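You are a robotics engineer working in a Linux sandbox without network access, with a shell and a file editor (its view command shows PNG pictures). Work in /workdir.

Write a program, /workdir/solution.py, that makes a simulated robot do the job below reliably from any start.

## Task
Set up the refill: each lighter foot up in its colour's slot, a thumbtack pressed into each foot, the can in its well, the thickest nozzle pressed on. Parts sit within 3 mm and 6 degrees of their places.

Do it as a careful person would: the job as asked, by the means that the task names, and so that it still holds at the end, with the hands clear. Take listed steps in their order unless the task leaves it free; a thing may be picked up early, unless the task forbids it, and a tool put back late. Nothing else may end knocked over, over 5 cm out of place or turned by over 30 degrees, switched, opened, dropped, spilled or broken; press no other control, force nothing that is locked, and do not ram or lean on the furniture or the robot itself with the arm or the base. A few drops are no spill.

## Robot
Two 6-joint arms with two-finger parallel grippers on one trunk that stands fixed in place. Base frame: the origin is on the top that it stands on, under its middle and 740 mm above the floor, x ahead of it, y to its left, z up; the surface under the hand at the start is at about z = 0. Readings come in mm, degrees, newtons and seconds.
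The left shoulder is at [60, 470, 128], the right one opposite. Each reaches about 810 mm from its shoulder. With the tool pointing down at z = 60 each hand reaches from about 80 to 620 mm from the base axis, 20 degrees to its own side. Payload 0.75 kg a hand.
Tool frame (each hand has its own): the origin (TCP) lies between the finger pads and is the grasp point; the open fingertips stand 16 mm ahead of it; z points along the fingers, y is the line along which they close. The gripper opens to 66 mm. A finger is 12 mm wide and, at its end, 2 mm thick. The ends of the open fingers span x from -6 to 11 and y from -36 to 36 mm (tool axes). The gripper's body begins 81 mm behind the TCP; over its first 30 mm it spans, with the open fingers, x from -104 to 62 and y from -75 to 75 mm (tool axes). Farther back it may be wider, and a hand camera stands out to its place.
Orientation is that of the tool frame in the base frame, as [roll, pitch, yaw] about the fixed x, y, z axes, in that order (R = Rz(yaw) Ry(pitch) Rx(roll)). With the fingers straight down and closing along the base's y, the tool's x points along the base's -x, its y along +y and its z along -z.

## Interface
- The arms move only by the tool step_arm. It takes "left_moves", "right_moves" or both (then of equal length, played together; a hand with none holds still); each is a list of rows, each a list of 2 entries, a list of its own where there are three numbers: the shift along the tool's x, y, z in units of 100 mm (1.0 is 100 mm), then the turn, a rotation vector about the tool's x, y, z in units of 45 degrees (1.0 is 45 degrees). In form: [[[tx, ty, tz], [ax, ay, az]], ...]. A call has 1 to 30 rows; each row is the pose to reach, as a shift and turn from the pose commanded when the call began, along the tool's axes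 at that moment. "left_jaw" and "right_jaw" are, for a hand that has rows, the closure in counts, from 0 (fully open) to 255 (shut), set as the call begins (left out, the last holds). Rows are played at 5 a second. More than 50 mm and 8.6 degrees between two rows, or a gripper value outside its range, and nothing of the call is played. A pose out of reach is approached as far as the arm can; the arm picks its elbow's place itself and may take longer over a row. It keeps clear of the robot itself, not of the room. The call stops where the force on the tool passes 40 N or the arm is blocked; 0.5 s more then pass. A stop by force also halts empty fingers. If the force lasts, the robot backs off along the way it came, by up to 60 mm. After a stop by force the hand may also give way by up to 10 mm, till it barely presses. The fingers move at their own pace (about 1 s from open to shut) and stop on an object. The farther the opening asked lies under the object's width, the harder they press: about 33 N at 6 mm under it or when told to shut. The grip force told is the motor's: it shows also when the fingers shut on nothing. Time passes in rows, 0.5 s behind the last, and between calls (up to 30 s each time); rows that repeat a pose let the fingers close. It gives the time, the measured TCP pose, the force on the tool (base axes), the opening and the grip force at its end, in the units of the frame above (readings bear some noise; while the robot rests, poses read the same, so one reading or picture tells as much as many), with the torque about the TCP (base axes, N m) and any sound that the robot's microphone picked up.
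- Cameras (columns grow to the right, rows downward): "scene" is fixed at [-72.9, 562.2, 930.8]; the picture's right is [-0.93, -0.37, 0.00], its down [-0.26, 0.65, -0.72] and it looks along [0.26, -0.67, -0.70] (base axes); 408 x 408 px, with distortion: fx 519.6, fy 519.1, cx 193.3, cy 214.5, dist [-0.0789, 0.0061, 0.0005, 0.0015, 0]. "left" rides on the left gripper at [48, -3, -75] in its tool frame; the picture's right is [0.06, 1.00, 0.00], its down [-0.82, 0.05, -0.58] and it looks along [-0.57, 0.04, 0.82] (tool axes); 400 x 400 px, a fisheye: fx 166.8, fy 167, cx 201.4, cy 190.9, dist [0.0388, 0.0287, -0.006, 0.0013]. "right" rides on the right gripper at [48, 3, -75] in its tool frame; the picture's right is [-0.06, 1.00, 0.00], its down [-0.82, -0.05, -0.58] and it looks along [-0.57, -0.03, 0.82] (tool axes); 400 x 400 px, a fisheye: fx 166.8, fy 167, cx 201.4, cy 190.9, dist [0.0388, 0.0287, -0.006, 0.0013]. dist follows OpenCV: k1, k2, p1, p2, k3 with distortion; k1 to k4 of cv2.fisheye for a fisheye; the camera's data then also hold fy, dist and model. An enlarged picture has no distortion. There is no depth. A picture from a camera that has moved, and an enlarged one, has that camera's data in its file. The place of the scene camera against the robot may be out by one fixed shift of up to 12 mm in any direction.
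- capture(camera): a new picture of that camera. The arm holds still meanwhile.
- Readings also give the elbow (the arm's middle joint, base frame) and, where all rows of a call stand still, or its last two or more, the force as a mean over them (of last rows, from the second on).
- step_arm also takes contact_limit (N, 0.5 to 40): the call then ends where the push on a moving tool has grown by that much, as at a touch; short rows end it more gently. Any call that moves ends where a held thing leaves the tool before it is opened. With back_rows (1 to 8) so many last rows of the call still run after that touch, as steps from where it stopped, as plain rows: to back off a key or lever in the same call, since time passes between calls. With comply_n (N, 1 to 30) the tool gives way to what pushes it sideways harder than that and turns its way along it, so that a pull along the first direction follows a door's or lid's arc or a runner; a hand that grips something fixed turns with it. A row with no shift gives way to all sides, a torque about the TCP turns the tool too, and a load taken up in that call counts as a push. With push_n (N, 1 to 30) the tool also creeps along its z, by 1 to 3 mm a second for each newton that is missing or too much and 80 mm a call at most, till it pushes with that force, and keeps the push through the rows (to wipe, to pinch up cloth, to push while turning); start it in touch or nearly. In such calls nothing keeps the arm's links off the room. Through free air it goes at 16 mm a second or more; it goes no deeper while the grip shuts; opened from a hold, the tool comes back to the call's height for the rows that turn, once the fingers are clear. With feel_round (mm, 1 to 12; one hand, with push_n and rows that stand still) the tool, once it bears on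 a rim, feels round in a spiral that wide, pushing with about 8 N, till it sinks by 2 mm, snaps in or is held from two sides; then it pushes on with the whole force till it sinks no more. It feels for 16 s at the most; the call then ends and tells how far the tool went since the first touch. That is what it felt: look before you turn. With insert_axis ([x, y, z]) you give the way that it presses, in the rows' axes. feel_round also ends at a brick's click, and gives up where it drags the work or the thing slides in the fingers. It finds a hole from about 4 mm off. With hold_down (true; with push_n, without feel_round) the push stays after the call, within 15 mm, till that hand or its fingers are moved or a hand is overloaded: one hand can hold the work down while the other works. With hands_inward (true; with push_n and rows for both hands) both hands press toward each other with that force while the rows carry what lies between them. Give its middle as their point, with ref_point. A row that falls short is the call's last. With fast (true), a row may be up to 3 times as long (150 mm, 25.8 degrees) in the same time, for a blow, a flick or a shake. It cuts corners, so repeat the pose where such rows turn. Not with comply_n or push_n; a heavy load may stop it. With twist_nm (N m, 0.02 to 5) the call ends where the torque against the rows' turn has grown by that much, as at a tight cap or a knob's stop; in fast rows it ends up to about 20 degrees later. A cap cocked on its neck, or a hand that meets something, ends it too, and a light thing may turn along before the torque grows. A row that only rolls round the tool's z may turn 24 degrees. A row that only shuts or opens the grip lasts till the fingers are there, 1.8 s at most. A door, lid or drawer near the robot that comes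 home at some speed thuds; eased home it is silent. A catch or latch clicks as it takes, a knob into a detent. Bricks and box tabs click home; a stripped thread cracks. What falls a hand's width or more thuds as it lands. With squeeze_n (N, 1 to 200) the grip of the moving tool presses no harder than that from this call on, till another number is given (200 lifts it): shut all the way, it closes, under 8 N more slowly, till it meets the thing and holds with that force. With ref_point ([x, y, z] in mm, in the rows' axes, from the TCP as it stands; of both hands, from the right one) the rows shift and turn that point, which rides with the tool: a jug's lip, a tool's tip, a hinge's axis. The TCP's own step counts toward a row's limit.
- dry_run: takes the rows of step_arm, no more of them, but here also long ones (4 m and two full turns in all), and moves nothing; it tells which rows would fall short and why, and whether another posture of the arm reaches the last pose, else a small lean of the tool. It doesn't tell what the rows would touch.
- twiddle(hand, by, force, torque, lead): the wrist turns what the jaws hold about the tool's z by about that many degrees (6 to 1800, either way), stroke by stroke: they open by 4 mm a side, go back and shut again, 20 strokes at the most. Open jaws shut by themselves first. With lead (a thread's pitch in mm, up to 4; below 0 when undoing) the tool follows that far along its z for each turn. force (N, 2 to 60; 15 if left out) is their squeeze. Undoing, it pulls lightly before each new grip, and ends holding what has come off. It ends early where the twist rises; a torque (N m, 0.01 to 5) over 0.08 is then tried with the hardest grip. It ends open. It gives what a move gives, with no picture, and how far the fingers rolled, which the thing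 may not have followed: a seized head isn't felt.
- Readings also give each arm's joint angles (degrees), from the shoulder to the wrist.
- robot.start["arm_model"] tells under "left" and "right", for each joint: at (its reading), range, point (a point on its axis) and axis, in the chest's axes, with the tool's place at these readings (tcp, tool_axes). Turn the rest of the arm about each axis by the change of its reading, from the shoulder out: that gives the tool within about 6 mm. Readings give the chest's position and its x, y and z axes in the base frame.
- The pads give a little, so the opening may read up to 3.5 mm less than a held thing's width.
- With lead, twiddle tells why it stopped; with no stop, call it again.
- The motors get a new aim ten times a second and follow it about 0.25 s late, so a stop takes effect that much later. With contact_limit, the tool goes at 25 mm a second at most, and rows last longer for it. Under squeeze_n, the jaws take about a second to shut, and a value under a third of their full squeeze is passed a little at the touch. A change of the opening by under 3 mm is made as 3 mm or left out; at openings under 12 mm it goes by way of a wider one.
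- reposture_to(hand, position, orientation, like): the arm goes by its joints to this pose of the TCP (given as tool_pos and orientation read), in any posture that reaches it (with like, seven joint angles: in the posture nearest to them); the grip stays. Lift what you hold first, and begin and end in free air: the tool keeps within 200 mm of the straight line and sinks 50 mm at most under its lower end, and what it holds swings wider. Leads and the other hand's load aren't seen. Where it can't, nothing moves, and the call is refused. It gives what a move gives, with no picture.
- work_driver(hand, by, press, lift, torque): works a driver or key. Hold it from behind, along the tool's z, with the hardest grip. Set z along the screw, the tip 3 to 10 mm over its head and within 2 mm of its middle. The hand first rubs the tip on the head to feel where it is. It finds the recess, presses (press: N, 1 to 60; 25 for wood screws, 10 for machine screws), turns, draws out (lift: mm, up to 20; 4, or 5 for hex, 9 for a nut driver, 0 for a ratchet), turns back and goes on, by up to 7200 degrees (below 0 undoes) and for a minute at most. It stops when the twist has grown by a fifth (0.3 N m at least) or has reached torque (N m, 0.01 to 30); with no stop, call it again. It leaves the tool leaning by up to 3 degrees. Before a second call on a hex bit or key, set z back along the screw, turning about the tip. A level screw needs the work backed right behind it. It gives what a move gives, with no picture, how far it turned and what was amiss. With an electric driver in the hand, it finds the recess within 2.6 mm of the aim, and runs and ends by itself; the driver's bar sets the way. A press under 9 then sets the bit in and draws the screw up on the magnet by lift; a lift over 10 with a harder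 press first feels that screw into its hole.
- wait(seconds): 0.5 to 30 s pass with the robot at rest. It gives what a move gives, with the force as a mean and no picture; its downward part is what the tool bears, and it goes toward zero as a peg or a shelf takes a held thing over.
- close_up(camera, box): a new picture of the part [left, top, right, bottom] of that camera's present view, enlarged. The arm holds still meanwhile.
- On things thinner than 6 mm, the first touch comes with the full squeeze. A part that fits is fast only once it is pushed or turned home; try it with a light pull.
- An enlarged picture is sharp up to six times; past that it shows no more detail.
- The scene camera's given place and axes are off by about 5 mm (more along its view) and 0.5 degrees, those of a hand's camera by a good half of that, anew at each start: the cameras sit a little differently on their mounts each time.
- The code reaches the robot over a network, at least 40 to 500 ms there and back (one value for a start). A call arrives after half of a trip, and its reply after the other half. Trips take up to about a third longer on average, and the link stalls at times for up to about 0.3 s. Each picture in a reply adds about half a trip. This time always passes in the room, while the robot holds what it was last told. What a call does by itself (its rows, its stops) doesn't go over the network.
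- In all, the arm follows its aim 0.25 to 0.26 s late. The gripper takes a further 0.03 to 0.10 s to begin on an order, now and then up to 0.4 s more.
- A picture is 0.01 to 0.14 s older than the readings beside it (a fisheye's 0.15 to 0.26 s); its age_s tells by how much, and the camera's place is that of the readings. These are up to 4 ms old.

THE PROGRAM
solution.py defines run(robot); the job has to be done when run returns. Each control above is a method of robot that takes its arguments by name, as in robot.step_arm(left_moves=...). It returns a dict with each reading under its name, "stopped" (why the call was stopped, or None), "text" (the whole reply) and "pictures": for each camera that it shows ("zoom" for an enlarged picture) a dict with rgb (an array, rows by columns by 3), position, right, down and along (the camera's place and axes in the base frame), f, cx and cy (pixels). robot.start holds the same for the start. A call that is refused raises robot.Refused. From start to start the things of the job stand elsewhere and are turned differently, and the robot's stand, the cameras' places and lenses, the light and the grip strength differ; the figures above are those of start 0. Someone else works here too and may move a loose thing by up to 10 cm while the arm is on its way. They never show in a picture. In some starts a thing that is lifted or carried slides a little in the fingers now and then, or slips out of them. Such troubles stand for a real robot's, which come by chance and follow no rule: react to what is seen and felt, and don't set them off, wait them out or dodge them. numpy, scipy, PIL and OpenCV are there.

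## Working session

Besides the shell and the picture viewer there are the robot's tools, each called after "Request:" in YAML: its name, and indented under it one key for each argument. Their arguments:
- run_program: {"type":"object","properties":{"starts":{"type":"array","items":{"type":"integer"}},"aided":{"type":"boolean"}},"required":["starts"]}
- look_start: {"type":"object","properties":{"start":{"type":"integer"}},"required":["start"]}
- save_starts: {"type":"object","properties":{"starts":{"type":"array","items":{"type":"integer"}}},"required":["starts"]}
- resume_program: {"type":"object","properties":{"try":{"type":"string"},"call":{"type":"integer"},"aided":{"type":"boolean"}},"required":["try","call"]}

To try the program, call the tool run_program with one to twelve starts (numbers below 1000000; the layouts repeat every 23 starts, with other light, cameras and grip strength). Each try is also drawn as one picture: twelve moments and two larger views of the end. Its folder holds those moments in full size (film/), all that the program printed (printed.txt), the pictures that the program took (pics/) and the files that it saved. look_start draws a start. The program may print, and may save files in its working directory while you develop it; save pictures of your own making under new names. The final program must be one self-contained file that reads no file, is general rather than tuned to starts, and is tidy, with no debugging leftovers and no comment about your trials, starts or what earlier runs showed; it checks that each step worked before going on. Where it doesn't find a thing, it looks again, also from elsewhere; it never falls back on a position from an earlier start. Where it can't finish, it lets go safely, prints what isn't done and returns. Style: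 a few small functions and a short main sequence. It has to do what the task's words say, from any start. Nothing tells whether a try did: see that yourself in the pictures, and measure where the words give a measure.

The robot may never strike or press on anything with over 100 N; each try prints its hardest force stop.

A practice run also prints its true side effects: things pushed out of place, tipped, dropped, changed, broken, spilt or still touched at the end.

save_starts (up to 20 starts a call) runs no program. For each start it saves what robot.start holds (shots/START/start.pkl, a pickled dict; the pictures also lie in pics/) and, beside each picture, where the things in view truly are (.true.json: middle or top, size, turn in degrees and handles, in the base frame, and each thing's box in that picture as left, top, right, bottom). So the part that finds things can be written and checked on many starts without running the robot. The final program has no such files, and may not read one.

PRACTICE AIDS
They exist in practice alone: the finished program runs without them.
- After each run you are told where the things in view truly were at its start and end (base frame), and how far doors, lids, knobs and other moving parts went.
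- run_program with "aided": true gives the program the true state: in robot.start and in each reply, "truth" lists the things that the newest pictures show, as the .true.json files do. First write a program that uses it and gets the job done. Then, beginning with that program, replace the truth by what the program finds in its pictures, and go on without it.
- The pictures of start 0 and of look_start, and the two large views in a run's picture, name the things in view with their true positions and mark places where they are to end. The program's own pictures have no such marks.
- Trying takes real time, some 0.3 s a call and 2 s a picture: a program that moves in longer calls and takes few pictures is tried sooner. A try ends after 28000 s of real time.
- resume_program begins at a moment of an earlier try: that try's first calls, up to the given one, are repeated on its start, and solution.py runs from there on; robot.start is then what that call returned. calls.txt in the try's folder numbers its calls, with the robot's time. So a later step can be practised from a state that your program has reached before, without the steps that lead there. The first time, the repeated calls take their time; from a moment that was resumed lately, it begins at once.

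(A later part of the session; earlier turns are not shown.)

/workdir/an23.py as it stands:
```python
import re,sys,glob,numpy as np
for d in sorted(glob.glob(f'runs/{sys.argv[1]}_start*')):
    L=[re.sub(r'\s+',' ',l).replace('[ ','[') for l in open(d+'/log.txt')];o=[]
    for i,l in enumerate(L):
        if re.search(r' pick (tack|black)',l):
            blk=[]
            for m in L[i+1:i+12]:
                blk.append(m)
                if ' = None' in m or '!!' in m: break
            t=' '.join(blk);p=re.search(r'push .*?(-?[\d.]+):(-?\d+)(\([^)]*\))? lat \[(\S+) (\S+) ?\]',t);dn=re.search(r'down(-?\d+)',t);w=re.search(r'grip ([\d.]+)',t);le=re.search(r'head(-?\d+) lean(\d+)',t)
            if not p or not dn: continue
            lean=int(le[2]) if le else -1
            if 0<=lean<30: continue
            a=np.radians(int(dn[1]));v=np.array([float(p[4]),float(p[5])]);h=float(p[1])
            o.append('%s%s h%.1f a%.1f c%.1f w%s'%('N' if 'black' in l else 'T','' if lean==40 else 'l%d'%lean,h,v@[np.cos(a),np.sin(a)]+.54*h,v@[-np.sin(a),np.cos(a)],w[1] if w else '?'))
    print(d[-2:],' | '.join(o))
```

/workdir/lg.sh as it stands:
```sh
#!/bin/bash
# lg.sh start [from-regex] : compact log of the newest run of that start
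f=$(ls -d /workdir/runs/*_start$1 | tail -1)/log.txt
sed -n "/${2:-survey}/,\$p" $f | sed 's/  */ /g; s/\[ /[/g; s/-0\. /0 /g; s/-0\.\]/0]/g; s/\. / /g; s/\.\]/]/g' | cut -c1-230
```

```bash
cd /workdir; rm -rf tmp/src_040; cp -r src tmp/src_040; cp core.py tmp/core_040.py; for s in 23 24 25 26 27 28 30 31 32 33 39 42; do echo "== $s snaps $(./lg.sh $s | grep -c ' snap ') surveys $(./lg.sh $s | grep -c ' survey ') picks $(./lg.sh $s | grep -c ' pick ') settles $(./lg.sh $s | grep -c ' settle ')"; ./lg.sh $s | grep -E "Trouble|stopped" | grep -v '!!' | sed 's/(the readings are from after the stop)//; s/PRINT Trouble: the//; s/the force on the tool passed its limit//' | cut -c1-150 | head -14; done; python an23.py 040
```

```text
== 23 snaps 4 surveys 2 picks 17 settles 8
2260 #1068  blue can doesn't sit well in the hand.
2288 #1079 ** right stopped in row 4 (right hand): the held thing left the tool; None [-37.4 -281.8 147.7] [-1.4 -0.2 -1.9]
2288 #1079  right hand has lost its hold.
3371 #1593  black nozzle on the blue can doesn't go in.
== 24 snaps 4 surveys 2 picks 14 settles 8
 391 #228 ** right stopped in row 5 (right hand): it sank and bears again, or is held from two sides; None [0.5 -8.9 77.7] [-1.5 -1.9 2.1]
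 652 #369 ** right stopped in row 5 (right hand): it sank and bears again, or is held from two sides; None [0.8 41.2 78.2] [-3 -1.2 1.7]
1924 #1109  black nozzle on the blue can isn't as it was.
== 25 snaps 4 surveys 1 picks 13 settles 8
 417 #243 ** right stopped in row 5 (right hand): it sank and bears again, or is held from two sides; None [-0.3 -9.3 78.7] [-2.5 -1.2 1.3]
== 26 snaps 4 surveys 2 picks 18 settles 9
1175 #672 ** right stopped in row 12 (right hand): the held thing left the tool; thud [-5.9 -9.7 119.8] [-0.5 0.2 2 ]
1175 #672  right hand has lost its hold.
1208 #701  green thumbtack on the purple lighter isn't in its place.
== 27 snaps 3 surveys 2 picks 16 settles 10
 608 #313 ** right stopped in row 5 (right hand): it sank and bears again, or is held from two sides; None [0.4 -9.1 101.4] [0.8 0 0 ]
 642 #334 ** right stopped in row 5 (right hand): it sank and bears again, or is held from two sides; None [0.4 -9.7 100.9] [0.8 -0.4 0.2]
 683 #353 ** right stopped in row 5 (right hand): it sank and bears again, or is held from two sides; None [-0.3 -10.4 76.9] [-0.3 0.6 0.4]
 941 #485 ** right stopped in row 5 (right hand): it sank and bears again, or is held from two sides; None [-2 40.7 80 ] [-1 -1.8 0.8]
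1832 #940  green thumbtack on the yellow lighter isn't in its place.
== 28 snaps 4 surveys 1 picks 15 settles 8
 903 #545  yellow lighter isn't in the hand.
1162 #687  red lighter doesn't sit well in the hand.
== 30 snaps 4 surveys 2 picks 11 settles 8
== 31 snaps 4 surveys 1 picks 14 settles 9
== 32 snaps 4 surveys 2 picks 20 settles 8
 508 #242 ** left stopped in row 3 (left hand):  at 57 N ; None [5.5 130.3 47.5] [-3.5 5.5 1 ]
 508 #242  left arm was stopped: stopped in row 3 (left hand):  at 57 N ; the commanded pose is now the measured one.
 619 #276 ** left stopped in row 3 (left hand):  at 62 N ; None [3.7 123.4 50.9] [-2.8 5 3.2]
 619 #276  left arm was stopped: stopped in row 3 (left hand):  at 62 N ; the commanded pose is now the measured one.
 981 #507 ** right stopped in row 1 (right hand):  at 54 N ; None [-228.4 -125.6 17.6] [0 1.1 -0.2]
1437 #777 ** right stopped in row 5 (right hand): the held thing left the tool; None [-63.9 -173.5 59.6] [-1 0.4 0.6]
1437 #777  right hand has lost its hold.
2492 #1338 ** left stopped in row 10 (left hand):  at 44 N ; None [3.2 129.5 44.5] [-1.2 2.4 4.8]
== 33 snaps 4 surveys 1 picks 12 settles 9
== 39 snaps 4 surveys 1 picks 15 settles 8
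1071 #538 ** right stopped in row 5 (right hand): it sank and bears again, or is held from two sides; None [-0.3 90.2 77.6] [0.1 -2.7 0.3]
== 42 snaps 4 surveys 1 picks 20 settles 9
 337 #182 ** right stopped in row 5 (right hand): it sank and bears again, or is held from two sides; None [-1.4 -10.5 78.1] [-2.6 -1.6 2.3]
1015 #528 ** right stopped in row 4 (right hand):  at 49 N ; None [1.5 -134.8 16.5] [2.9 2.5 -4.6]
1015 #528  right arm was stopped: stopped in row 4 (right hand):  at 49 N ; the commanded pose is now the measured one.
1067 #563 ** right stopped in row 4 (right hand):  at 53 N ; None [0.9 -127.2 19.5] [2.9 1.7 -4.4]
1067 #563  right arm was stopped: stopped in row 4 (right hand):  at 53 N ; the commanded pose is now the measured one.
1130 #600 ** right stopped in row 4 (right hand):  at 48 N ; None [1.2 -134.5 16 ] [-1.4 0.1 -1.3]
1130 #600  right arm was stopped: stopped in row 4 (right hand):  at 48 N ; the commanded pose is now the measured one.
1182 #635 ** right stopped in row 4 (right hand):  at 48 N ; None [1.2 -139.5 17.5] [3.5 2.7 -6.4]
1182 #635  right arm was stopped: stopped in row 4 (right hand):  at 48 N ; the commanded pose is now the measured one.
1257 #681 ** right stopped in row 4 (right hand):  at 64 N ; None [0.8 -131.5 19.1] [3.7 2.3 -5.3]
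1257 #681  right arm was stopped: stopped in row 4 (right hand):  at 64 N ; the commanded pose is now the measured one.
23 T h2.1 a0.9 c0.4 w7.7 | T h2.3 a0.5 c-0.9 w6.1 | Tl30 h1.5 a0.4 c-0.6 w7.7 | N h-0.2 a-0.3 c0.5 w4.2 | N h0.3 a0.3 c0.3 w4.2
24 T h0.8 a1.2 c-0.3 w7.6 | T h0.9 a0.6 c-1.3 w7.8 | T h0.9 a0.4 c-0.3 w7.6
25 T h1.3 a1.1 c0.1 w7.8 | T h1.1 a1.2 c0.1 w7.8 | T h1.4 a0.3 c0.4 w7.8
26 T h0.8 a0.6 c0.5 w7.8 | Tl30 h2.6 a1.5 c0.0 w7.8 | Tl32 h-2.1 a-0.8 c0.2 w7.8 | T h2.2 a1.4 c0.8 w7.8 | T h3.1 a1.9 c-0.8 w5.9
27 T h4.0 a1.5 c0.4 w5.8 | T h3.9 a1.7 c-0.3 w7.5 | T h4.2 a2.5 c0.2 w5.9 | Tl30 h3.2 a1.1 c-0.7 w7.7 | N h5.2 a3.2 c-0.4 w3.9
28 T h3.9 a2.6 c-2.0 w7.8 | T h3.3 a2.2 c-0.3 w7.8 | T h3.9 a2.3 c0.1 w5.9
30 T h1.4 a0.0 c0.8 w7.7 | Tl30 h-0.4 a-0.6 c-0.3 w7.7 | T h0.8 a0.1 c0.7 w5.9
31 T h1.0 a-0.1 c-0.5 w6.0 | T h0.9 a0.6 c-0.2 w7.7 | Tl30 h0.8 a0.4 c-0.3 w7.8
32 Tl-1 h2.8 a0.9 c0.1 w7.6 | T h1.0 a0.5 c0.0 w7.7 | T h2.9 a1.3 c-0.2 w5.9 | T h2.8 a1.3 c-0.1 w5.9 | N h1.9 a0.5 c0.2 w4.0
33 Tl30 h3.0 a1.3 c1.1 w7.7 | Tl42 h-1.9 a-1.4 c-0.7 w7.7 | T h1.8 a0.6 c-0.5 w6.1 | T h5.6 a2.5 c-0.6 w6.1
39 Tl34 h-0.0 a-0.0 c-0.1 w7.5 | T h-0.1 a0.1 c0.8 w6.0 | T h0.7 a-0.1 c0.0 w7.7 | T h0.1 a-0.2 c-0.2 w6.0
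42 Tl-1 h-1.9 a-1.5 c0.6 w24.4 | Tl-1 h-1.9 a-1.7 c-0.0 w23.8 | Tl-1 h-1.4 a-1.3 c-0.1 w23.8 | Tl-1 h-2.0 a-1.5 c-0.8 w24.6 | Tl-1 h-2.2 a-1.8 c-0.8 w23.8 | T h0.8 a0.9 c0.0 w7.8 | T h1.0 a0.4 c1.0 w7.0 | Tl42 h0.0 a-0.3 c0.2 w7.8 | T h1.3 a1.2 c-0.8 w6.1 | N h1.6 a0.5 c0.1 w3.8
```

```bash
cd /workdir; ls; wc -l src/*.py; cat lg.sh; cat build.sh
```

```text
__pycache__
an1.py
an10.py
an11.py
an12.py
an13.py
an14.py
an15.py
an16.py
an17.py
an18.py
an19.py
an2.py
an20.py
an21.py
an22.py
an23.py
an24.py
an3.py
an4.py
an5.py
an6.py
an7.py
an8.py
an9.py
build.sh
cache
cal0.py
cal1.py
core.py
d1.py
dev.py
e1.py
ed.py
ex
g1.py
g2.py
lg.sh
log.txt
mock.py
mont.py
off.py
pics
plot.py
runs
sh.py
shots
solution.py
src
start0
tmp
   66 src/a_base.py
  147 src/b_view.py
  231 src/c_hand.py
   92 src/d_rack.py
  127 src/e_shape.py
  105 src/f_room.py
  149 src/g_find.py
  141 src/h_bench.py
  254 src/i_grasp.py
  124 src/j_seat.py
   98 src/k_main.py
 1534 total
#!/bin/bash
# lg.sh start [from-regex] : compact log of the newest run of that start
f=$(ls -d /workdir/runs/*_start$1 | tail -1)/log.txt
sed -n "/${2:-survey}/,\$p" $f | sed 's/  */ /g; s/\[ /[/g; s/-0\. /0 /g; s/-0\.\]/0]/g; s/\. / /g; s/\.\]/]/g' | cut -c1-230
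#!/bin/bash
# build.sh experiment.py -> solution.py = core + experiment
cd /workdir; cat src/[a-y]_*.py > core.py; cat core.py ex/util.py "$@" > solution.py
```

```bash
cd /workdir; cat src/a_base.py src/b_view.py src/c_hand.py
```

```text
import contextlib
import functools
import itertools
from typing import NamedTuple

import cv2
import numpy as np
from scipy.ndimage import binary_fill_holes, gaussian_filter1d, map_coordinates
from scipy.optimize import least_squares
from scipy.spatial.transform import Rotation

X, Y, UP = np.eye(3)


class Trouble(Exception):
    """A step did not work."""


class NoWay(Trouble):
    """A hand has no free way to its goal."""


# ---------------------------------------------------------------- poses (4 x 4; mm, degrees)

def pose(place=(0, 0, 0), turn=(0, 0, 0)):
    result = np.eye(4)
    result[:3, :3] = cv2.Rodrigues(np.radians(np.array(turn, float)))[0]
    result[:3, 3] = place
    return result


def inverse(frame):
    return np.linalg.inv(frame)


def carry(frame, points):
    return np.asarray(points, float) @ frame[:3, :3].T + frame[:3, 3]


def gap(start, goal):
    """Shift and turn (base axes) that lead from one pose to another."""
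    turn = Rotation.from_matrix(goal[:3, :3] @ start[:3, :3].T).as_rotvec(degrees=True)
    return np.r_[goal[:3, 3] - start[:3, 3], turn]


def moved(frame, shift, turn=(0, 0, 0)):
    result = pose(turn=turn) @ frame
    result[:3, 3] = frame[:3, 3] + shift
    return result


def raised(frame, floor):
    return moved(frame, max(0, floor - frame[2, 3]) * UP)


def tool_pose(place, heading=0, lean=0, roll=0):
    """Fingers down, then leaning toward the heading; at roll 0 the camera is on the low side."""
    return pose(place, heading * UP) @ pose(turn=(180 - lean) * Y) @ pose(turn=roll * UP)


def bearing(vector):
    return np.degrees(np.arctan2(vector[1], vector[0]))


def length(vector):
    return np.linalg.norm(vector, axis=-1)


# ---------------------------------------------------------------- pictures

class View:
    """An enlarged picture and the pose of its camera."""

    def __init__(self, picture, camera):
        self.rgb, self.camera, self.covers = picture["rgb"], camera, []  # covers: convex things to be disregarded
        self.lens = np.array([[picture["f"], 0, picture["cx"]], [0, picture["f"], picture["cy"]], [0, 0, 1]])

    def pixels(self, points, camera=None):
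        seen = carry(inverse(self.camera if camera is None else camera), points) @ self.lens.T
        return seen[..., :2] / np.maximum(seen[..., 2:], 1)

    def rays(self, pixels):
        ways = np.insert(np.asarray(pixels, float), 2, 1, -1) @ inverse(self.lens).T @ self.camera[:3, :3].T
        return ways / length(ways)[..., None]

    def on_level(self, pixels, z):
        ways, eye = self.rays(pixels), self.camera[:3, 3]
        return eye + ways * (z - eye[2]) / np.minimum(ways[..., 2:], -1e-3)

    def holds(self, points, margin=2):
        return (np.abs(self.pixels(points) - len(self.rgb) / 2) < len(self.rgb) / 2 - margin).all(-1)

    def in_front(self, piece):
        """So much of a convex piece as is well in front of the camera."""
        def far(points):
            return carry(inverse(self.camera), points)[:, 2] > 20
        return piece if far(piece).all() else skin([piece])[far(skin([piece]))]

    def painted(self, pieces, grow=0):
        image = np.zeros(self.rgb.shape[:2], np.uint8)
        for piece in filter(len, map(self.in_front, pieces)):
            cv2.fillConvexPoly(image, cv2.convexHull((self.pixels(piece) * 16).astype(np.int32)), 1, shift=4)
        return cv2.dilate(image, np.ones((2 * grow + 1,) * 2)) > 0

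    def hidden(self):
        return self.painted(self.covers, 3)

    def shown(self, frame, pairs, hidden=False):
        """Those pairs of points of the frame that are in the picture and not hidden."""
        pairs = pairs[self.holds(carry(frame, pairs[:, 0]), 4)]
        column, row = self.pixels(carry(frame, pairs[:, 0])).round().astype(int).T
        return pairs[~(self.hidden() | hidden)[row, column]]

    def sample(self, pixels):
        return np.stack([map_coordinates(plane, [pixels[..., 1], pixels[..., 0]], float, order=1, mode="nearest")
                         for plane in self.rgb.transpose(2, 0, 1)], -1)


def nearest_edges(view, pixels, normals, reach):
    """The strongest step of colour within reach of each pixel, along its normal."""
    steps = np.arange(-reach - 2, reach + 2.1, 0.5)
    colours = view.sample(pixels[:, None] + normals[:, None] * steps[:, None])
    slope = length(gaussian_filter1d(colours, 1.5, axis=1, order=1))
    best = np.argmax((slope * np.exp(-0.5 * (steps / reach) ** 2))[:, 4:-4], 1) + 4
    before, peak, after = (slope[np.arange(len(best)), best + k] for k in (-1, 0, 1))
    offset = steps[best] + 0.25 * np.clip((before - after) / (before - 2 * peak + after - 1e-9), -1, 1)
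    return pixels + normals * offset[:, None], peak > 2


def softened(misses, slack):
    """Misses as they count in a fit: those far beyond the slack count for little."""
    return slack * np.sign(misses) * np.sqrt(np.log1p((misses / slack) ** 2))


def fit_pose(views, frame, spread, match, reaches):
    """Moves the frame, by about the spread at most, onto what the views show. match(view, frame, reach) gives points
    and a function that tells how far their pixels are off. Of two cameras, the first may shift along its line of sight
    and the second up or down, till they agree. Gives the pose, its covariance and the share of points on their mark."""
    gives = [views[0].camera[:3, 2], UP] if len(views) == 2 else [np.zeros(3)]
    values, spread = np.zeros(8), np.maximum([*spread, 0, 0], 1e-3)

    def placed(v, index):
        return moved(frame, v[:3] - v[6 + index] * gives[index], v[3:6])
    for reach in reaches:
        spread[6:] = 2 if reach < reaches[0] else 1e-3
        matches = [match(view, placed(values, index), reach) for index, view in enumerate(views)]

        def misses(v):
            return np.concatenate([off(views[index].pixels(carry(placed(v, index), points))) for index, (points, off) in enumerate(matches)])
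        fit = least_squares(lambda step: np.r_[softened(misses(values + step * spread), reach / 6), values / spread + step],
                            0 * values, ftol=1e-4, max_nfev=15)
        values = values + fit.x * spread
    hits, doubt = np.abs(misses(values)) < 0.7, inverse(fit.jac.T @ fit.jac) * np.outer(spread, spread)
    for view, give, shift in zip(views, gives, values[6:]):
        view.camera = moved(view.camera, shift * give)
    return moved(frame, values[:3], values[3:6]), doubt[:6, :6], hits.sum() / max(len(hits), 1)


def normals_of(ends):
    normals = (ends[..., 1, :] - ends[..., 0, :])[..., ::-1] * [1, -1]
    return normals / length(normals)[..., None]


def fit_edges(views, frame, spread, outlines, reaches):
    """Moves outlines(view, frame), pairs of points close together on a thing's edges, onto the pictures' edges."""
    def match(view, at, reach):
        pairs = outlines(view, at)
        ends = view.pixels(carry(at, pairs))
        normals = normals_of(ends)
        edges, clear = nearest_edges(view, ends[:, 0], normals, reach)
        clear &= view.holds(carry(at, pairs[:, 0]), reach + 2)
        return pairs[:, 0], lambda pixels: np.where(clear, ((pixels - edges) * normals).sum(1), 1)
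    return fit_pose(views, frame, spread, match, reaches)


def edge_strength(view, pairs):
    """The mean step of colour across the pairs of points."""
    ends = view.pixels(pairs)
    across = normals_of(ends) * max(1.5, 0.5 / view.scale)
    steps = length(view.sample(ends[..., 0, :] + across) - view.sample(ends[..., 0, :] - across))
    return np.minimum(steps, 40).sum(-1) / max(steps.shape[-1], 1)


def polygon_edges(corners, step, closed=True):
    corners = np.array(corners, float)
    pairs = []
    for start, end in zip(corners, np.roll(corners, -1, 0)[:None if closed else -1]):
        count = max(2, int(length(end - start) / step))
        shares = (np.arange(count)[:, None, None] + [[0.5], [0.51]]) / count
        pairs.append(start + shares * (end - start))
    return np.concatenate(pairs)


def rectangle(x, y, z, dx, dy):
    return [(x + a * dx / 2, y + b * dy / 2, z) for a, b in ((-1, -1), (1, -1), (1, 1), (-1, 1))]


# Hue range (degrees) and least saturation, once the table is made grey.
HUES = {"red": (335, 375, 0.5), "yellow": (38, 62, 0.5), "purple": (245, 305, 0.3),
        "blue": (185, 230, 0.3), "green": (80, 175, 0.25), "wood": (12, 39, 0.3)}


def coloured(view, name):
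    hue, saturation, value = cv2.split(cv2.cvtColor((view.rgb / view.grey).astype(np.float32), cv2.COLOR_RGB2HSV))
    low, high, least = HUES[name]
    return ((hue - low) % 360 < high - low) & (saturation > least) & (value > 0.03)


def blobs(view, mask, z, least, most):
    """Outlines, laid on the level z, of the mask's whole patches with an area (mm²) in the range."""
    contours = cv2.findContours(mask.astype(np.uint8), cv2.RETR_EXTERNAL, cv2.CHAIN_APPROX_NONE)[0]
    outlines = [view.on_level(c[:, 0], z) for c in contours if len(c) > 8 and 0 < c.min() and c.max() < len(mask) - 1]
    return [o for o in outlines if least < cv2.contourArea(o[:, :2].astype(np.float32)) < most]


# ---------------------------------------------------------------- arms

JOINTS = [0, 1, 3, 4, 5, 6]
CAMERA_PLACE = {"left": (47.5, -2.9, -75.1), "right": (47.55, 2.85, -75.2)}
# What the readings don't tell: joint zeros, sag under gravity, the camera's seat.
FAULT_SPREAD = np.array([0.5, 1, 1, 3, 3, 3] + [1e-3, 1, 1, 1, 1, 1e-3] + [2.5] * 3 + [0.3] * 3)
PLAY = np.array([0.75, 1.8, 1.05, 1.5, 1.5, 1.8])  # enough to take up each joint's friction
SHOULDER = (60, -470, 0)  # the foot of the right arm
PARKED = {"left": (395, 470, 260), "right": (320, -420, 300)}
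TRAVEL_Z = 190
SIGHT = np.array([-0.2, 0, 0.9797])  # clear of the fingers and near the middle of the lens


def camera_pose(picture):
    result = pose(picture["position"])
    result[:3, :3] = Rotation.from_matrix(np.c_[picture["right"], picture["down"], picture["along"]]).as_matrix()
    return result


class Hand:
    """One arm with its gripper and camera. Its poses are true ones: readings put right by self.faults."""

    def __init__(self, robot, side):
        self.robot, self.side, self.reply, self.sounds = robot, side, robot.start, []
        model = robot.start["arm_model"][side]
        self.zero, self.limits, axes, points = (np.array(model[k])[JOINTS] for k in ("at", "range", "axis", "point"))
        self.axes = axes / length(axes)[:, None]
        self.home = self.read_pose()
        self.points = points + self.home[:3, 3] - model["tcp"]
        self.base, self.grey, self.resting = np.eye(4), None, True
        self.part = self.grasp = self.held = None  # the part that it holds, how it took it, its pose in the tool frame
        self.fisheye = robot.start["pictures"][side]
        self.mount = inverse(self.home) @ camera_pose(self.fisheye)
        self.picture_shift = self.home[:3, :3] @ (self.mount[:3, 3] - CAMERA_PLACE[side])
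        self.mount[:3, 3] = CAMERA_PLACE[side]
        self.faults = np.zeros(len(FAULT_SPREAD))

    def call(self, control, **arguments):
        try:
            self.reply = getattr(self.robot, control)(**arguments)
        except self.robot.Refused as refusal:
            raise Trouble(f"the {self.side} arm refused: {refusal}") from refusal
        self.sounds += [self.reply["heard"]] if self.reply.get("heard") else []
        return self.reply

    def read(self, name):
        return np.array(self.reply[f"{self.side}_{name}"])

    def read_pose(self):
        return pose(self.read("tool_pos"), Rotation.from_euler("xyz", self.read("orientation"), True).as_rotvec(True))

    def joints(self):
        return self.read("joint angles")[JOINTS]

    def chain(self, joints):
        """The tool's pose, and its shift and turn for a degree of each joint."""
        frame, axes, points = np.eye(4), [], []
        for axis, point, angle in zip(self.axes, self.points, joints - self.zero):
            axes.append(frame[:3, :3] @ axis)
            points.append(carry(frame, point))
            frame = frame @ pose(point, axis * angle) @ pose(-point)
        tool = frame @ self.home
        return tool, np.c_[np.radians(np.cross(axes, tool[:3, 3] - points)), axes].T

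    def correction(self, joints, faults=None):
        """Takes a pose as it is read to the true one, both in the robot's base frame."""
        faults = self.faults if faults is None else faults
        tool, rates = self.chain(joints)
        weight = -(rates[2] + np.cross(rates[3:].T, -100 * np.radians(tool[:3, 2]))[:, 2]) / np.radians(300)
        return self.chain(joints + faults[:6] + faults[6:12] * weight)[0] @ inverse(tool)

    def seat(self, faults=None):
        """The camera's true pose in the tool frame."""
        faults = self.faults if faults is None else faults
        return moved(self.mount, faults[12:15], faults[15:])

    def where(self):
        return self.base @ self.correction(self.joints()) @ self.read_pose()

    def solve(self, goal, spare=8):
        """Joint angles that bring the tool to the goal with degrees to spare, wrist and elbow bent; else None."""
        goal = inverse(self.base) @ goal
        wrist = carry(goal, [0, 0, -200]) - self.points[1]
        joints = np.array([bearing(wrist) * self.axes[0, 2], 0, 90, 0, 80, 0])
        for _ in range(40):
            tool, rates = self.chain(joints)
            miss = gap(tool, goal)
            if length(miss) < 0.05:
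                break
            step = np.linalg.solve(rates.T @ rates + 1e-3 * np.eye(6), rates.T @ miss)
            joints += step * min(1, 25 / np.abs(step).max())
        else:
            return None
        if joints[4] < 0:
            joints[3:] = joints[3] + 180, -joints[4], joints[5] + 180
        joints = (joints + 180) % 360 - 180
        lowest = np.maximum(self.limits[:, 0], [-180, -180, 36, -180, 14, -180])
        return joints if np.all((lowest + spare < joints) & (joints < self.limits[:, 1] - spare)) else None

    def reaches(self, goal):
        return all(self.solve(tool) is not None for tool in (goal, raised(goal, TRAVEL_Z)))

    def admits(self, goal):
        """Whether the robot finds that the arm keeps clear of its body at the goal."""
        return "no clear posture" not in self.robot.dry_run(**self.rows([gap(self.where(), goal)]))["text"]

    def rows(self, steps):
        """Shifts and turns (base axes), each counted from where the hand is now, as the robot takes them."""
        axes = (self.base @ self.read_pose())[:3, :3]
        return {f"{self.side}_moves": [[(s[:3] @ axes / 100).tolist(), (s[3:] @ axes / 45).tolist()] for s in steps]}

    def play(self, steps, **options):
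        stopped = self.call("step_arm", **self.rows(steps), **options)["stopped"]
        if stopped and "left the tool" in stopped:
            raise Trouble(f"the {self.side} hand has lost its hold")
        return stopped

    def follow(self, path):
        for first in range(0, len(path), 24):
            here = self.where() if first == 0 else path[first - 1]
            if self.play([gap(here, p) for p in path[first:first + 24]]):
                raise Trouble(f"the {self.side} arm was stopped: {self.reply['stopped']}")

    def move(self, goal, pace=1.0):
        """Goes straight to the goal."""
        here = self.where()
        way = gap(here, goal)
        self.follow([moved(here, s * way[:3], s * way[3:]) for s in eased(way, pace)])

    def route(self, goal, floor):
        """Poses that lead to the goal by the joints, with the tool raised to the floor."""
        start, end = self.joints(), self.solve(goal, 1)
        if end is None:
            raise Trouble(f"the {self.side} arm can't reach {goal[:3, 3].round()}")
        coarse = [self.base @ self.chain(q)[0] for q in np.linspace(start, end, 9)]
        way = sum(np.abs(gap(a, b)) for a, b in zip(coarse, coarse[1:]))
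        ends = gap(coarse[0], self.where()), gap(coarse[-1], goal)
        path = []
        for share in eased(way, 1.0):
            rest = (1 - share) * ends[0] + share * ends[1]
            path.append(raised(moved(self.base @ self.chain(start + share * (end - start))[0], rest[:3], rest[3:]), floor))
        return path

    def cross(self, goal, floor):
        """Rises to the floor and crosses at that height or more, till it is over the goal."""
        if self.where()[2, 3] < floor:
            self.move(raised(self.where(), floor))
        self.follow(self.route(goal, floor))

    def parked(self):
        return self.base @ tool_pose(PARKED[self.side])

    def close_in(self, goal, tolerance, tip=(0, 0, 0), tries=6):
        """Comes down to the goal again and again, every joint moving one way so that its friction is the same
        each time, till the tip (tool frame) is within the tolerance of its place."""
        way = gap(self.where(), goal)
        if length(way[:3]) > 10 or length(way[3:]) > 3:
            self.move(moved(goal, 6 * UP), 0.6)
        rates = self.chain(self.joints())[1]
        back = -rates @ (np.copysign(PLAY, np.linalg.solve(rates, np.r_[-UP, 0, 0, 0]))) + np.r_[4 * UP, 0, 0, 0]
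        for attempt in range(tries):
            way = gap(self.where(), goal) * (1 if attempt < 2 else 0.6)
            self.play([(way + back) * share for share in (0.3, 0.7, 1)]
                      + [way + back * share ** 2 for share in np.linspace(1, 0, 17)])
            miss = carry(goal, tip) - carry(self.where(), tip)
            if length(miss * [1, 1, 0.5]) < tolerance:
                break

    def push(self, goal, force):
        """Goes down to the goal and beyond, till it meets the force or something snaps home. Gives the height left."""
        rest = np.clip(self.read("contact_force")[2], 0, 5)
        for _ in range(40):
            way = gap(self.where(), goal)
            step = np.r_[way[:2] / 2 * (length(way[:2]) > 0.7), np.clip(way[2] / 4, -5, -1.5), 0, 0, 0]
            stopped = self.play([step / 2, step]) or self.reply.get("heard")
            if stopped or self.read("contact_force")[2] - rest > force or gap(self.where(), goal)[2] > 4:
                break
        return -gap(self.where(), goal)[2]

    def ease_off(self):
        """Takes back what it still presses down with."""
        for _ in range(12):
            if self.read("contact_force")[2] < 7:
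                break
            self.play([np.r_[self.read("contact_force")[2] / 8 * UP, 0, 0, 0]] * 2)

    def feel_in(self, goal, force):
        """Feels round for the way in, pushing down with the force. Gives the way left to the goal."""
        self.play([np.zeros(6)] * 5, push_n=force, feel_round=3, insert_axis=(-self.read_pose()[2, :3]).tolist())
        return -gap(self.where(), goal)[2]

    def wait(self, seconds):
        self.call("wait", seconds=seconds)

    def jaws(self, opening):
        if abs(opening - self.read("width")) > 1:
            self.play([np.zeros(6)] * 3, **{f"{self.side}_jaw": int(np.clip(255 * (1 - opening / 66), 0, 255))})

    def grip(self, gently):
        """Shuts the fingers with their whole force, perhaps gently at first."""
        for squeeze in (6, 200)[not gently:]:
            self.play([np.zeros(6)] * 6, squeeze_n=squeeze, **{f"{self.side}_jaw": 255})

    def facing(self, point, distance, tool):
        """The pose, turned like the tool, whose camera has the point at that distance."""
        return moved(tool, point - tool[:3, 3]) @ pose(-distance * SIGHT - self.mount[:3, 3])

    def look(self, point, radius):
        """An enlarged picture of what lies within the radius of the point."""
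        eye, lens = carry(inverse(self.where() @ self.seat()), point), self.fisheye
        angle = np.arctan2(length(eye[:2]), eye[2])
        reach = lens["f"] * angle * np.polyval(np.r_[lens["dist"][::-1], 1], angle ** 2)
        offset = min(reach, 140) * eye[:2] / length(eye[:2])
        widest = (np.sqrt(2 * 180 ** 2 - np.ptp(np.abs(offset)) ** 2) - np.abs(offset).sum()) / 2
        half = np.clip(lens["f"] * np.arctan2(radius, length(eye)), 25, widest)
        middle = offset + [lens["cx"], lens["cy"]]
        picture = self.robot.close_up(camera=self.side, box=np.r_[middle - half, middle + half].tolist())["pictures"]["zoom"]
        read = moved(camera_pose(picture), -self.picture_shift) @ inverse(self.mount)
        view = View(picture, self.base @ self.correction(self.joints()) @ read @ self.seat())
        view.joints, view.read, view.scale = self.joints(), read, length(eye) / picture["f"]
        view.grey = table_grey(view) if self.grey is None else self.grey
        view.covers = [carry(self.where(), finger) for finger in fingers(self.read("width"))]
        return view


def eased(way, pace):
    """Shares of a way, row by row, that start and end gently."""
    rows = int(2 + max(length(way[:3]) / 24, length(way[3:]) / 4.5) / pace)
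    return (1 - np.cos(np.pi * np.arange(1, rows + 1) / rows)) / 2
```

```bash
cd /workdir; cat src/d_rack.py src/e_shape.py src/f_room.py
```

```text
# ---------------------------------------------------------------- the rack, and calibration on it
# From here on the origin lies on the table under the rack's middle, x away from the robot, y to the left.

RACK_TOP, RACK_FLOOR = 36, 6
PATCH_X, SLOT_X, SLOT_YS, WELL = -22, 6, (-10, 40, 90), (0, -75)
COLOURS = ("red", "yellow", "purple")
PATCH_EDGES = np.concatenate([polygon_edges(rectangle(PATCH_X, y, RACK_TOP + 0.5, 18, 28), 3) for y in SLOT_YS])
RACK_EDGES = np.concatenate([PATCH_EDGES, polygon_edges(rectangle(-0.1, 0, RACK_TOP, 71.7, 229.5), 5),
                             polygon_edges(rectangle(-110.1, 0, 14, 29.8, 249.6), 8)])


def table_grey(view):
    pixels = view.rgb.reshape(-1, 3).astype(float)
    dull = (np.ptp(pixels, axis=1) < 0.35 * pixels.max(1)) & (pixels.max(1) > 60)
    return np.median(pixels[dull], 0)


def patch_rows(view):
    """Poses of the rack that would explain three coloured patches in a row."""
    spots = [[o.mean(0) for o in blobs(view, coloured(view, c), RACK_TOP, 280, 750)] for c in COLOURS]
    for row in itertools.product(*spots):
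        left, middle, right = sorted(row, key=lambda spot: -spot[1])
        if abs(length(left - right) - 100) < 14 and length(left + right - 2 * middle) < 10:
            yield pose(middle, (bearing(left - right) - 90) * UP) @ pose((-PATCH_X, -SLOT_YS[1], -RACK_TOP))


def sight_rack(view, guesses):
    """The rack's pose as this view has it, with a weight for its six values; None if it isn't seen well."""
    best, best_share = None, 0.6
    for rack in guesses:
        for edges, tilt, reaches in ((PATCH_EDGES, 0.7, (8, 6, 4)), (RACK_EDGES, 4, (8, 6, 4, 3, 2))):
            rack, doubt, share = fit_edges([view], rack, [20, 20, 20, tilt, tilt, 4], lambda *_: edges, reaches)
        if share > best_share:
            doubt += np.diag([0.25, 0.25, 0.25, 0.05, 0.05, 0.05]) ** 2
            best, best_share = (rack, inverse(np.linalg.cholesky(doubt))), share
    return best


def calibrate(hand, sightings):
    """Finds the arm's faults and its base's pose that agree best with its sightings of the rack."""
    spread = np.r_[FAULT_SPREAD, 50, 50, 0.5, 1]

    def base(v):
        return pose(v[-4:-1], v[-1] * UP)

    def misses(v):
        faults = v[:-4]
        return [weight @ gap(np.eye(4), base(v) @ hand.correction(view.joints, faults) @ view.read @ hand.seat(faults) @ seen)
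                for view, seen, weight in sightings]
    usual = np.r_[0 * hand.faults, hand.base[:2, 3], 0, 0]
    now = np.r_[hand.faults, hand.base[:3, 3], bearing(hand.base[:, 0])]
    values = least_squares(lambda v: np.r_[np.ravel(misses(v)), (v - usual) / spread], now,
                           x_scale=spread, loss="soft_l1", f_scale=2, ftol=1e-4).x
    hand.faults, hand.base = values[:-4], base(values)


def slot_colours(views):
    """The colours of the patches beside the slots."""
    shown = {(colour, y): sum(np.sum(coloured(view, colour) & view.painted([rectangle(PATCH_X, y, RACK_TOP, 14, 24)])) for view in views)
             for colour in COLOURS for y in SLOT_YS}
    return max(itertools.permutations(COLOURS), key=lambda order: sum(shown[pair] for pair in zip(order, SLOT_YS)))


FIRST_LOOK = (330, -170, 0)  # the middle of the bench in the robot's frame: the first, wide looks for the rack go here
# Heading, lean, roll and distance of the looks at the rack.
RACK_LOOKS = {
    "right": [(0, -10, 0, 290), (0, 0, 60, 290), (0, 0, 100, 280), (45, 20, 130, 290), (60, 40, 60, 300),
              (60, 20, 0, 270), (90, 25, -40, 280), (45, 20, -120, 280), (0, 0, -50, 280), (-30, 25, -30, 280),
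              (-60, 20, 30, 280), (0, 15, 0, 260), (0, 38, 0, 300)],
    "left": [(-80, 35, 0, 310), (-80, 40, 60, 320), (-50, 35, 0, 310), (-40, 45, 40, 350), (-80, 35, -60, 310),
             (-90, 45, 0, 340), (-80, 50, -130, 330), (-110, 45, 0, 360)]}


def learn_arm(hand):
    """Looks at the rack from many sides and calibrates the arm on it."""
    middle, sightings = np.array([-30, 0, 30]), []
    for heading, lean, roll, distance in RACK_LOOKS[hand.side]:
        goal = hand.facing(middle, distance, tool_pose(middle, heading, lean, roll))
        if not hand.reaches(goal):
            continue
        hand.cross(goal, TRAVEL_Z)
        hand.wait(1)
        view = hand.look(middle, 130 if sightings else 220)
        found = sight_rack(view, [np.eye(4), *patch_rows(view)])
        if found:
            sightings.append((view, inverse(view.camera) @ found[0], found[1]))
            calibrate(hand, sightings)
    if len(sightings) < 4:
        raise Trouble(f"the {hand.side} hand doesn't see the rack")
    hand.grey = np.median([view.grey for view, _, _ in sightings], 0)


# ---------------------------------------------------------------- shapes, and fitting them to pictures
# A shape is a list of convex pieces. A part's z points up once it is in its place.

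def turned(*pieces, flat=1.0):
    """A solid of revolution from pieces of (height, radius), flattened along x."""
    angles = np.linspace(0, 2 * np.pi, 32, endpoint=False)
    return [np.concatenate([np.c_[flat * r * np.cos(angles), r * np.sin(angles), np.full(32, z)] for z, r in piece])
            for piece in pieces]


def block(low, high):
    return np.array(list(itertools.product(*zip(low, high))), float)


LIGHTER = turned([(0, 12.0), (-1, 12.4), (-70, 12.4)], flat=0.555)
TACK = turned([(0, 4.45), (0.8, 4.45), (2.3, 3.6), (3.7, 2.3)], [(3.7, 2.3), (9.8, 2)],
              [(9.8, 2), (10.4, 3), (11.4, 3.65), (12.1, 3.65), (12.9, 3.2), (13.1, 1.5)])
PIN = turned([(0, 0.55), (-7.6, 0.55), (-9, 0.05)])
NOZZLE = turned([(0, 3.7), (0.6, 3.8), (3.2, 3.65), (4.6, 2.65)], [(4.6, 2.65), (10.8, 2.55), (13, 1.7)])
CAN = turned([(-125.3, 19.3), (-12.6, 19.3)])
CAN_TOP = turned([(-12.6, 19.6), (-9.5, 19.6)], [(-9.5, 17.5), (-2.3, 12.5)], [(-2.3, 13.55), (0, 13.55)], [(0, 1.4), (12.1, 1.4)])
ON_TABLE = (10, 10, 0, 0, 0, 30)  # the spread of a thing that can only slide and turn on its support


def silhouette(view, frame, shape, bare=()):
    """Pairs of points close together on the shape's outline, as far as the view shows it beside the bare pieces."""
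    hulls = [piece[cv2.convexHull(view.pixels(carry(frame, piece)).astype(np.float32), returnPoints=False)[:, 0]] for piece in shape]
    pairs = np.concatenate([polygon_edges(hull, np.ptp(hull, axis=0).max() / 30) for hull in hulls])
    inner = cv2.erode(view.painted([carry(frame, piece) for piece in shape]).astype(np.uint8), np.ones((5, 5))) > 0
    return view.shown(frame, pairs, inner | view.painted([carry(frame, piece) for piece in bare], 1))


def fit_masks(views, masks, kind, frame, spread):
    """Moves the outline of the kind's coloured part onto the masks' outlines."""
    fields = {view: np.subtract(*(cv2.distanceTransform(side.astype(np.uint8), cv2.DIST_L2, 5).clip(0, 400) for side in (~mask, mask)))
              for view, mask in zip(views, masks)}

    def match(view, at, _):
        return (silhouette(view, at, kind.shape, kind.bare)[:, 0],
                lambda pixels: map_coordinates(fields[view], pixels.T[::-1], float, 1, "nearest") / 8)
    return fit_pose(views, frame, spread, match, (15, 6, 2.2, 1.1))[0]


def dark_outline(view, kind, frame):
    """The share of the kind's outline along which the view is darker inside than outside."""
    ends = view.pixels(carry(frame, silhouette(view, frame, kind.shape)))
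    outside, inside = (view.sample(ends[:, 0] + side * normals_of(ends) * max(1.5, 0.7 / view.scale)).mean(-1) + 1 for side in (1, -1))
    return np.sum(outside > 1.25 * inside) / max(len(ends), 20)


def agreement(views, masks, kind, frame):
    """How well the kind's coloured part in this frame agrees with the masks (0 to 1).
    Highlights leave gaps in the black nozzle's mask, so its outline counts as well."""
    shared, joint = 0, 1
    pieces, bare = ([carry(frame, piece) for piece in shape] for shape in (kind.shape, kind.bare))
    for view, mask in zip(views, masks):
        inside, near, shown = view.painted(pieces), view.painted(pieces, 12), ~(view.hidden() | view.painted(bare))
        shared += np.sum(inside & mask & shown)
        joint += np.sum((inside | mask & near) & shown)
    outline = np.mean([dark_outline(view, kind, frame) for view in views]) if kind is NOZZLES else 0
    return max(shared / joint, (shared / joint + outline) / 2)


def fit_silhouette(views, kind, frame, spread, reaches):
    """Moves the kind's outline onto the edges in the views."""
    return fit_edges(views, frame, spread, lambda view, at: silhouette(view, at, kind.shape + kind.bare), reaches)[0]


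def find_pin(views, masks, kind, frame):
    """Fits a held thumbtack to the first view, tipped in several ways, and slides it along that view's ray
    till its pin lies on a thin streak in the second."""
    (front, side), fits = views, []
    for tip in (0, -17, 17, -32, 32):
        guess = fit_masks([front], masks, kind, frame @ pose(6.5 * UP, tip * Y) @ pose(-6.5 * UP), (1.5, 1, 1.5, 1.5, 1.5, 0))
        ray = guess[:3, 3] - front.camera[:3, 3]
        shifts = np.arange(-6, 6, 0.15)[:, None] * ray / length(ray)
        pins = carry(guess, np.linspace(-7.5, -3, 14)[:, None] * UP) + shifts[:, None]
        left, middle, right = (side.sample(side.pixels(pins + across * side.camera[:3, 0])) for across in (-1, 0, 1))
        streak = gaussian_filter1d(np.percentile(np.sqrt(((middle - left) * (middle - right)).sum(-1).clip(0)), 35, axis=1), 2)
        guess = moved(guess, shifts[np.argmax(streak)] * (streak.max() > 8))
        fits.append((agreement(views, masks, kind, guess) + min(streak.max(), 25) / 300 - 0.03 * (tip != 0), guess))
    return max(fits, key=lambda fit: fit[0])[1]


def mask_of(view, colour):
    """Where the view shows the colour, without specks and without the holes that highlights and labels leave."""
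    if colour == "black":
        value = cv2.GaussianBlur((view.rgb / view.grey).max(2), (0, 0), 0.8)
        around = cv2.morphologyEx(value, cv2.MORPH_CLOSE, np.ones((max(21, int(10 / view.scale) | 1),) * 2))
        mask = value < np.clip(0.45 * around, 0.24, 0.45)
    else:
        mask = cv2.morphologyEx(coloured(view, colour).astype(np.uint8), cv2.MORPH_CLOSE, np.ones((3, 3))) > 0
    mask = cv2.morphologyEx((mask & ~view.hidden()).astype(np.uint8), cv2.MORPH_OPEN, np.ones((3, 3)))
    if colour == "blue" and mask.any():
        cv2.fillConvexPoly(mask, cv2.convexHull(cv2.findNonZero(mask)), 1)
    return binary_fill_holes(mask)


def lying(place, heading, dip=0):
    """A part on its side, with its lower end toward the heading and raised by dip."""
    return pose(place, heading * UP) @ pose(turn=-(90 + dip) * Y) @ pose(turn=180 * UP)


def can_edges(view, frame):
    """The rims and the stem of the can's top, as far as they face this view."""
    front = bearing(carry(inverse(frame), view.camera[:3, 3]))
    rims = []
    for radius, z, span in ((19.6, -9.5, 90), (17.5, -9.5, 90), (19.6, -12.6, 55), (13.55, 0, 175),
                            (10.9, 0, 175), (13.55, -2.3, 55), (4.85, 0, 100), (1.4, 12.1, 160)):
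        angles = np.radians(front + np.linspace(-span, span, 8 + int(radius * span / 90)))[:, None] + [0, 0.01]
        rims.append(np.stack([radius * np.cos(angles), radius * np.sin(angles), np.full(angles.shape, z)], -1))
    sides = [carry(pose(turn=front * UP), polygon_edges([(0, y, 1.7), (0, y, 10.7)], 1.2, False)) for y in (1.4, -1.4)]
    return view.shown(frame, np.concatenate(rims + sides))


def fit_can(views, frame, spread):
    """Searches round the frame for the can's top, each view at its own best height.
    Gives its pose and the share of its rims that is on an edge."""
    shifts = np.stack(np.meshgrid(*(np.arange(-2 * reach, 2 * reach + 0.5) for reach in spread[:3]), indexing="ij"), -1)
    strengths = [edge_strength(view, carry(frame, can_edges(view, frame)) + shifts[..., None, None, :]) - 0.02 * length(shifts)
                 for view in views]
    best = np.unravel_index(np.argmax(sum(strength.max(2) for strength in strengths)), shifts.shape[:2])
    found = [shifts[best][np.argmax(strength[best])] for strength in strengths]
    views[-1].camera = moved(views[-1].camera, found[0] - found[-1])
    return fit_edges(views, moved(frame, found[0]), (*spread[:3], 0, 0, 0), can_edges, (5, 3, 2, 2))[::2]


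# ---------------------------------------------------------------- room to move

class Box:
    """An obstacle: a box in a frame, with rounded edges."""

    def __init__(self, low, high, frame=np.eye(4), rounding=0):
        self.corners, self.rounding = carry(frame, block(low, high)), rounding
        self.into = inverse(frame @ pose(np.add(low, high) / 2))
        self.half = np.subtract(high, low) / 2 - rounding

    def distance(self, points):
        beyond = np.abs(carry(self.into, points)) - self.half
        return length(np.maximum(beyond, 0)) + np.minimum(beyond.max(-1), 0) - self.rounding


TABLE = Box((-900, -900, -99), (900, 900, -5))
RACK = [Box((-36, -115, -20), (36, 115, RACK_TOP)), Box((-125, -125, -20), (-95, 125, 14)),
        Box((-10, -134, -20), (10, 134, 2))]  # the block, the strip for the nozzles, the brackets
OTHER_NOZZLES = Box((-115, -110, 0), (-105, -20, 28))
NEXT_BENCH = [Box((-250, 395, -20), (400, 900, 175)), Box((140, 270, -20), (400, 900, 270))]
ANYWHERE = Box((-330, -400, -20), (140, 330, 145))  # where the can may stand while it hasn't been found
OPEN_AIR = {"right": (-90, -60, 220), "left": (-90, 260, 220)}
GRIPPER_BODY = [block((-40, -76, -105), (30, 76, -75)), block((30, -22, -97), (62, 22, -73)),
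                block((-104, -25, -120), (-40, 25, -88)), block((-118, -25, -140), (-40, 25, -120)),
                block((-38, -38, -240), (38, 38, -105))]


def post(frame, radius, height):
    """An eight-sided post."""
    return [Box((-radius, -0.42 * radius, -20), (radius, 0.42 * radius, height), frame @ pose(turn=turn * UP))
            for turn in (0, 45, 90, 135)]


def fingers(opening):
    """The two fingers in the tool frame."""
    finger = np.array([(x, y, z) for z, xs, ys in ((16.7, (-1.2, 8.9), (0, 1.4)), (-25, (-21, 20), (3.8, 23)),
                                                   (-50, (-28, 28), (6, 28))) for x in xs for y in ys])
    return [(finger + opening / 2 * Y) * [1, side, 1] for side in (1, -1)]


def skin(pieces, shares=(0, 0.05, 0.12, 0.22, 0.35, 0.5, 0.67, 0.84, 1)):
    """Points along the lines between each piece's corners."""
    lines = np.array([pair for piece in pieces for pair in itertools.combinations(piece, 2)])
    return np.concatenate([lines[:, 0] + share * (lines[:, 1] - lines[:, 0]) for share in shares])


@functools.cache
def gripper(opening):
    tips = [finger[first:first + 8] for finger in fingers(opening) for first in (0, 4)]
    return np.unique(skin(tips + GRIPPER_BODY).round(1), axis=0)


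def room(tool, points, obstacles):
    """The room that points of the tool frame have, less a margin that grows with the distance from the fingertips."""
    margins = 0.08 * length(points - [4, 0, 12])
    points = carry(tool, points)
    return min((box.distance(points) - margins).min() for box in obstacles)


def in_sight(eye, point, obstacles):
    return min(box.distance(np.linspace(eye, point, 60)[:-2]).min() for box in obstacles) > 0


def best_floor(hand, goal, obstacles, points):
    """The lowest height at which the hand can cross to the goal with ease, and the room that it then has."""
    rooms = {}
    for floor in range(70, 340, 30):
        if floor > TRAVEL_Z and any(hand.solve(raised(end, floor), -5) is None for end in (hand.where(), goal)):
            break
        path = hand.route(goal, floor)
        rooms[floor] = min(room(tool, points, obstacles) for tool in path[::2] + path[-1:])
        if rooms[floor] > 15:
            break
    return max(rooms.items(), key=lambda item: item[1])


def travel(hand, goal, obstacles, points):
    """Goes up, across and down to the goal. Where there is no room to turn on the way, it turns in the open."""
    stops = [goal]
    if best_floor(hand, goal, obstacles, points)[1] < min(8, room(goal, points, obstacles) - 1):
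        detour = [moved(tool, OPEN_AIR[hand.side] - tool[:3, 3]) for tool in (hand.where(), goal)]
        stops = [stop for stop in detour if hand.solve(stop) is not None] + stops
    for stop in stops:
        floor, spare = best_floor(hand, stop, obstacles, points)
        if spare < -3:
            raise NoWay(f"the {hand.side} hand has no free way to {stop[:3, 3].round()}")
        hand.cross(stop, floor)
    hand.move(goal)


def viewpoint(hand, point, distance, obstacles, slant):
    """A free pose from which the hand's camera sees the point, about so many degrees from straight above."""
    here, points = hand.where(), gripper(66)
    goals = [hand.facing(point, distance, tool_pose(point, heading, lean, roll)) for heading in range(0, 360, 30)
             for lean in (0, 12, 25, 40) for roll in (0, 90, 180, 270) if lean or not roll]

    def cost(goal):
        return abs(np.degrees(np.arccos(-goal[2, :3] @ SIGHT)) - slant) + 0.1 * length(gap(here, goal)[3:])
    for goal in sorted(goals, key=cost):
        if (in_sight(carry(goal, hand.mount[:3, 3]), point, obstacles) and room(goal, points, obstacles) > 15
                and hand.reaches(goal)):
            return goal
    return None
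```

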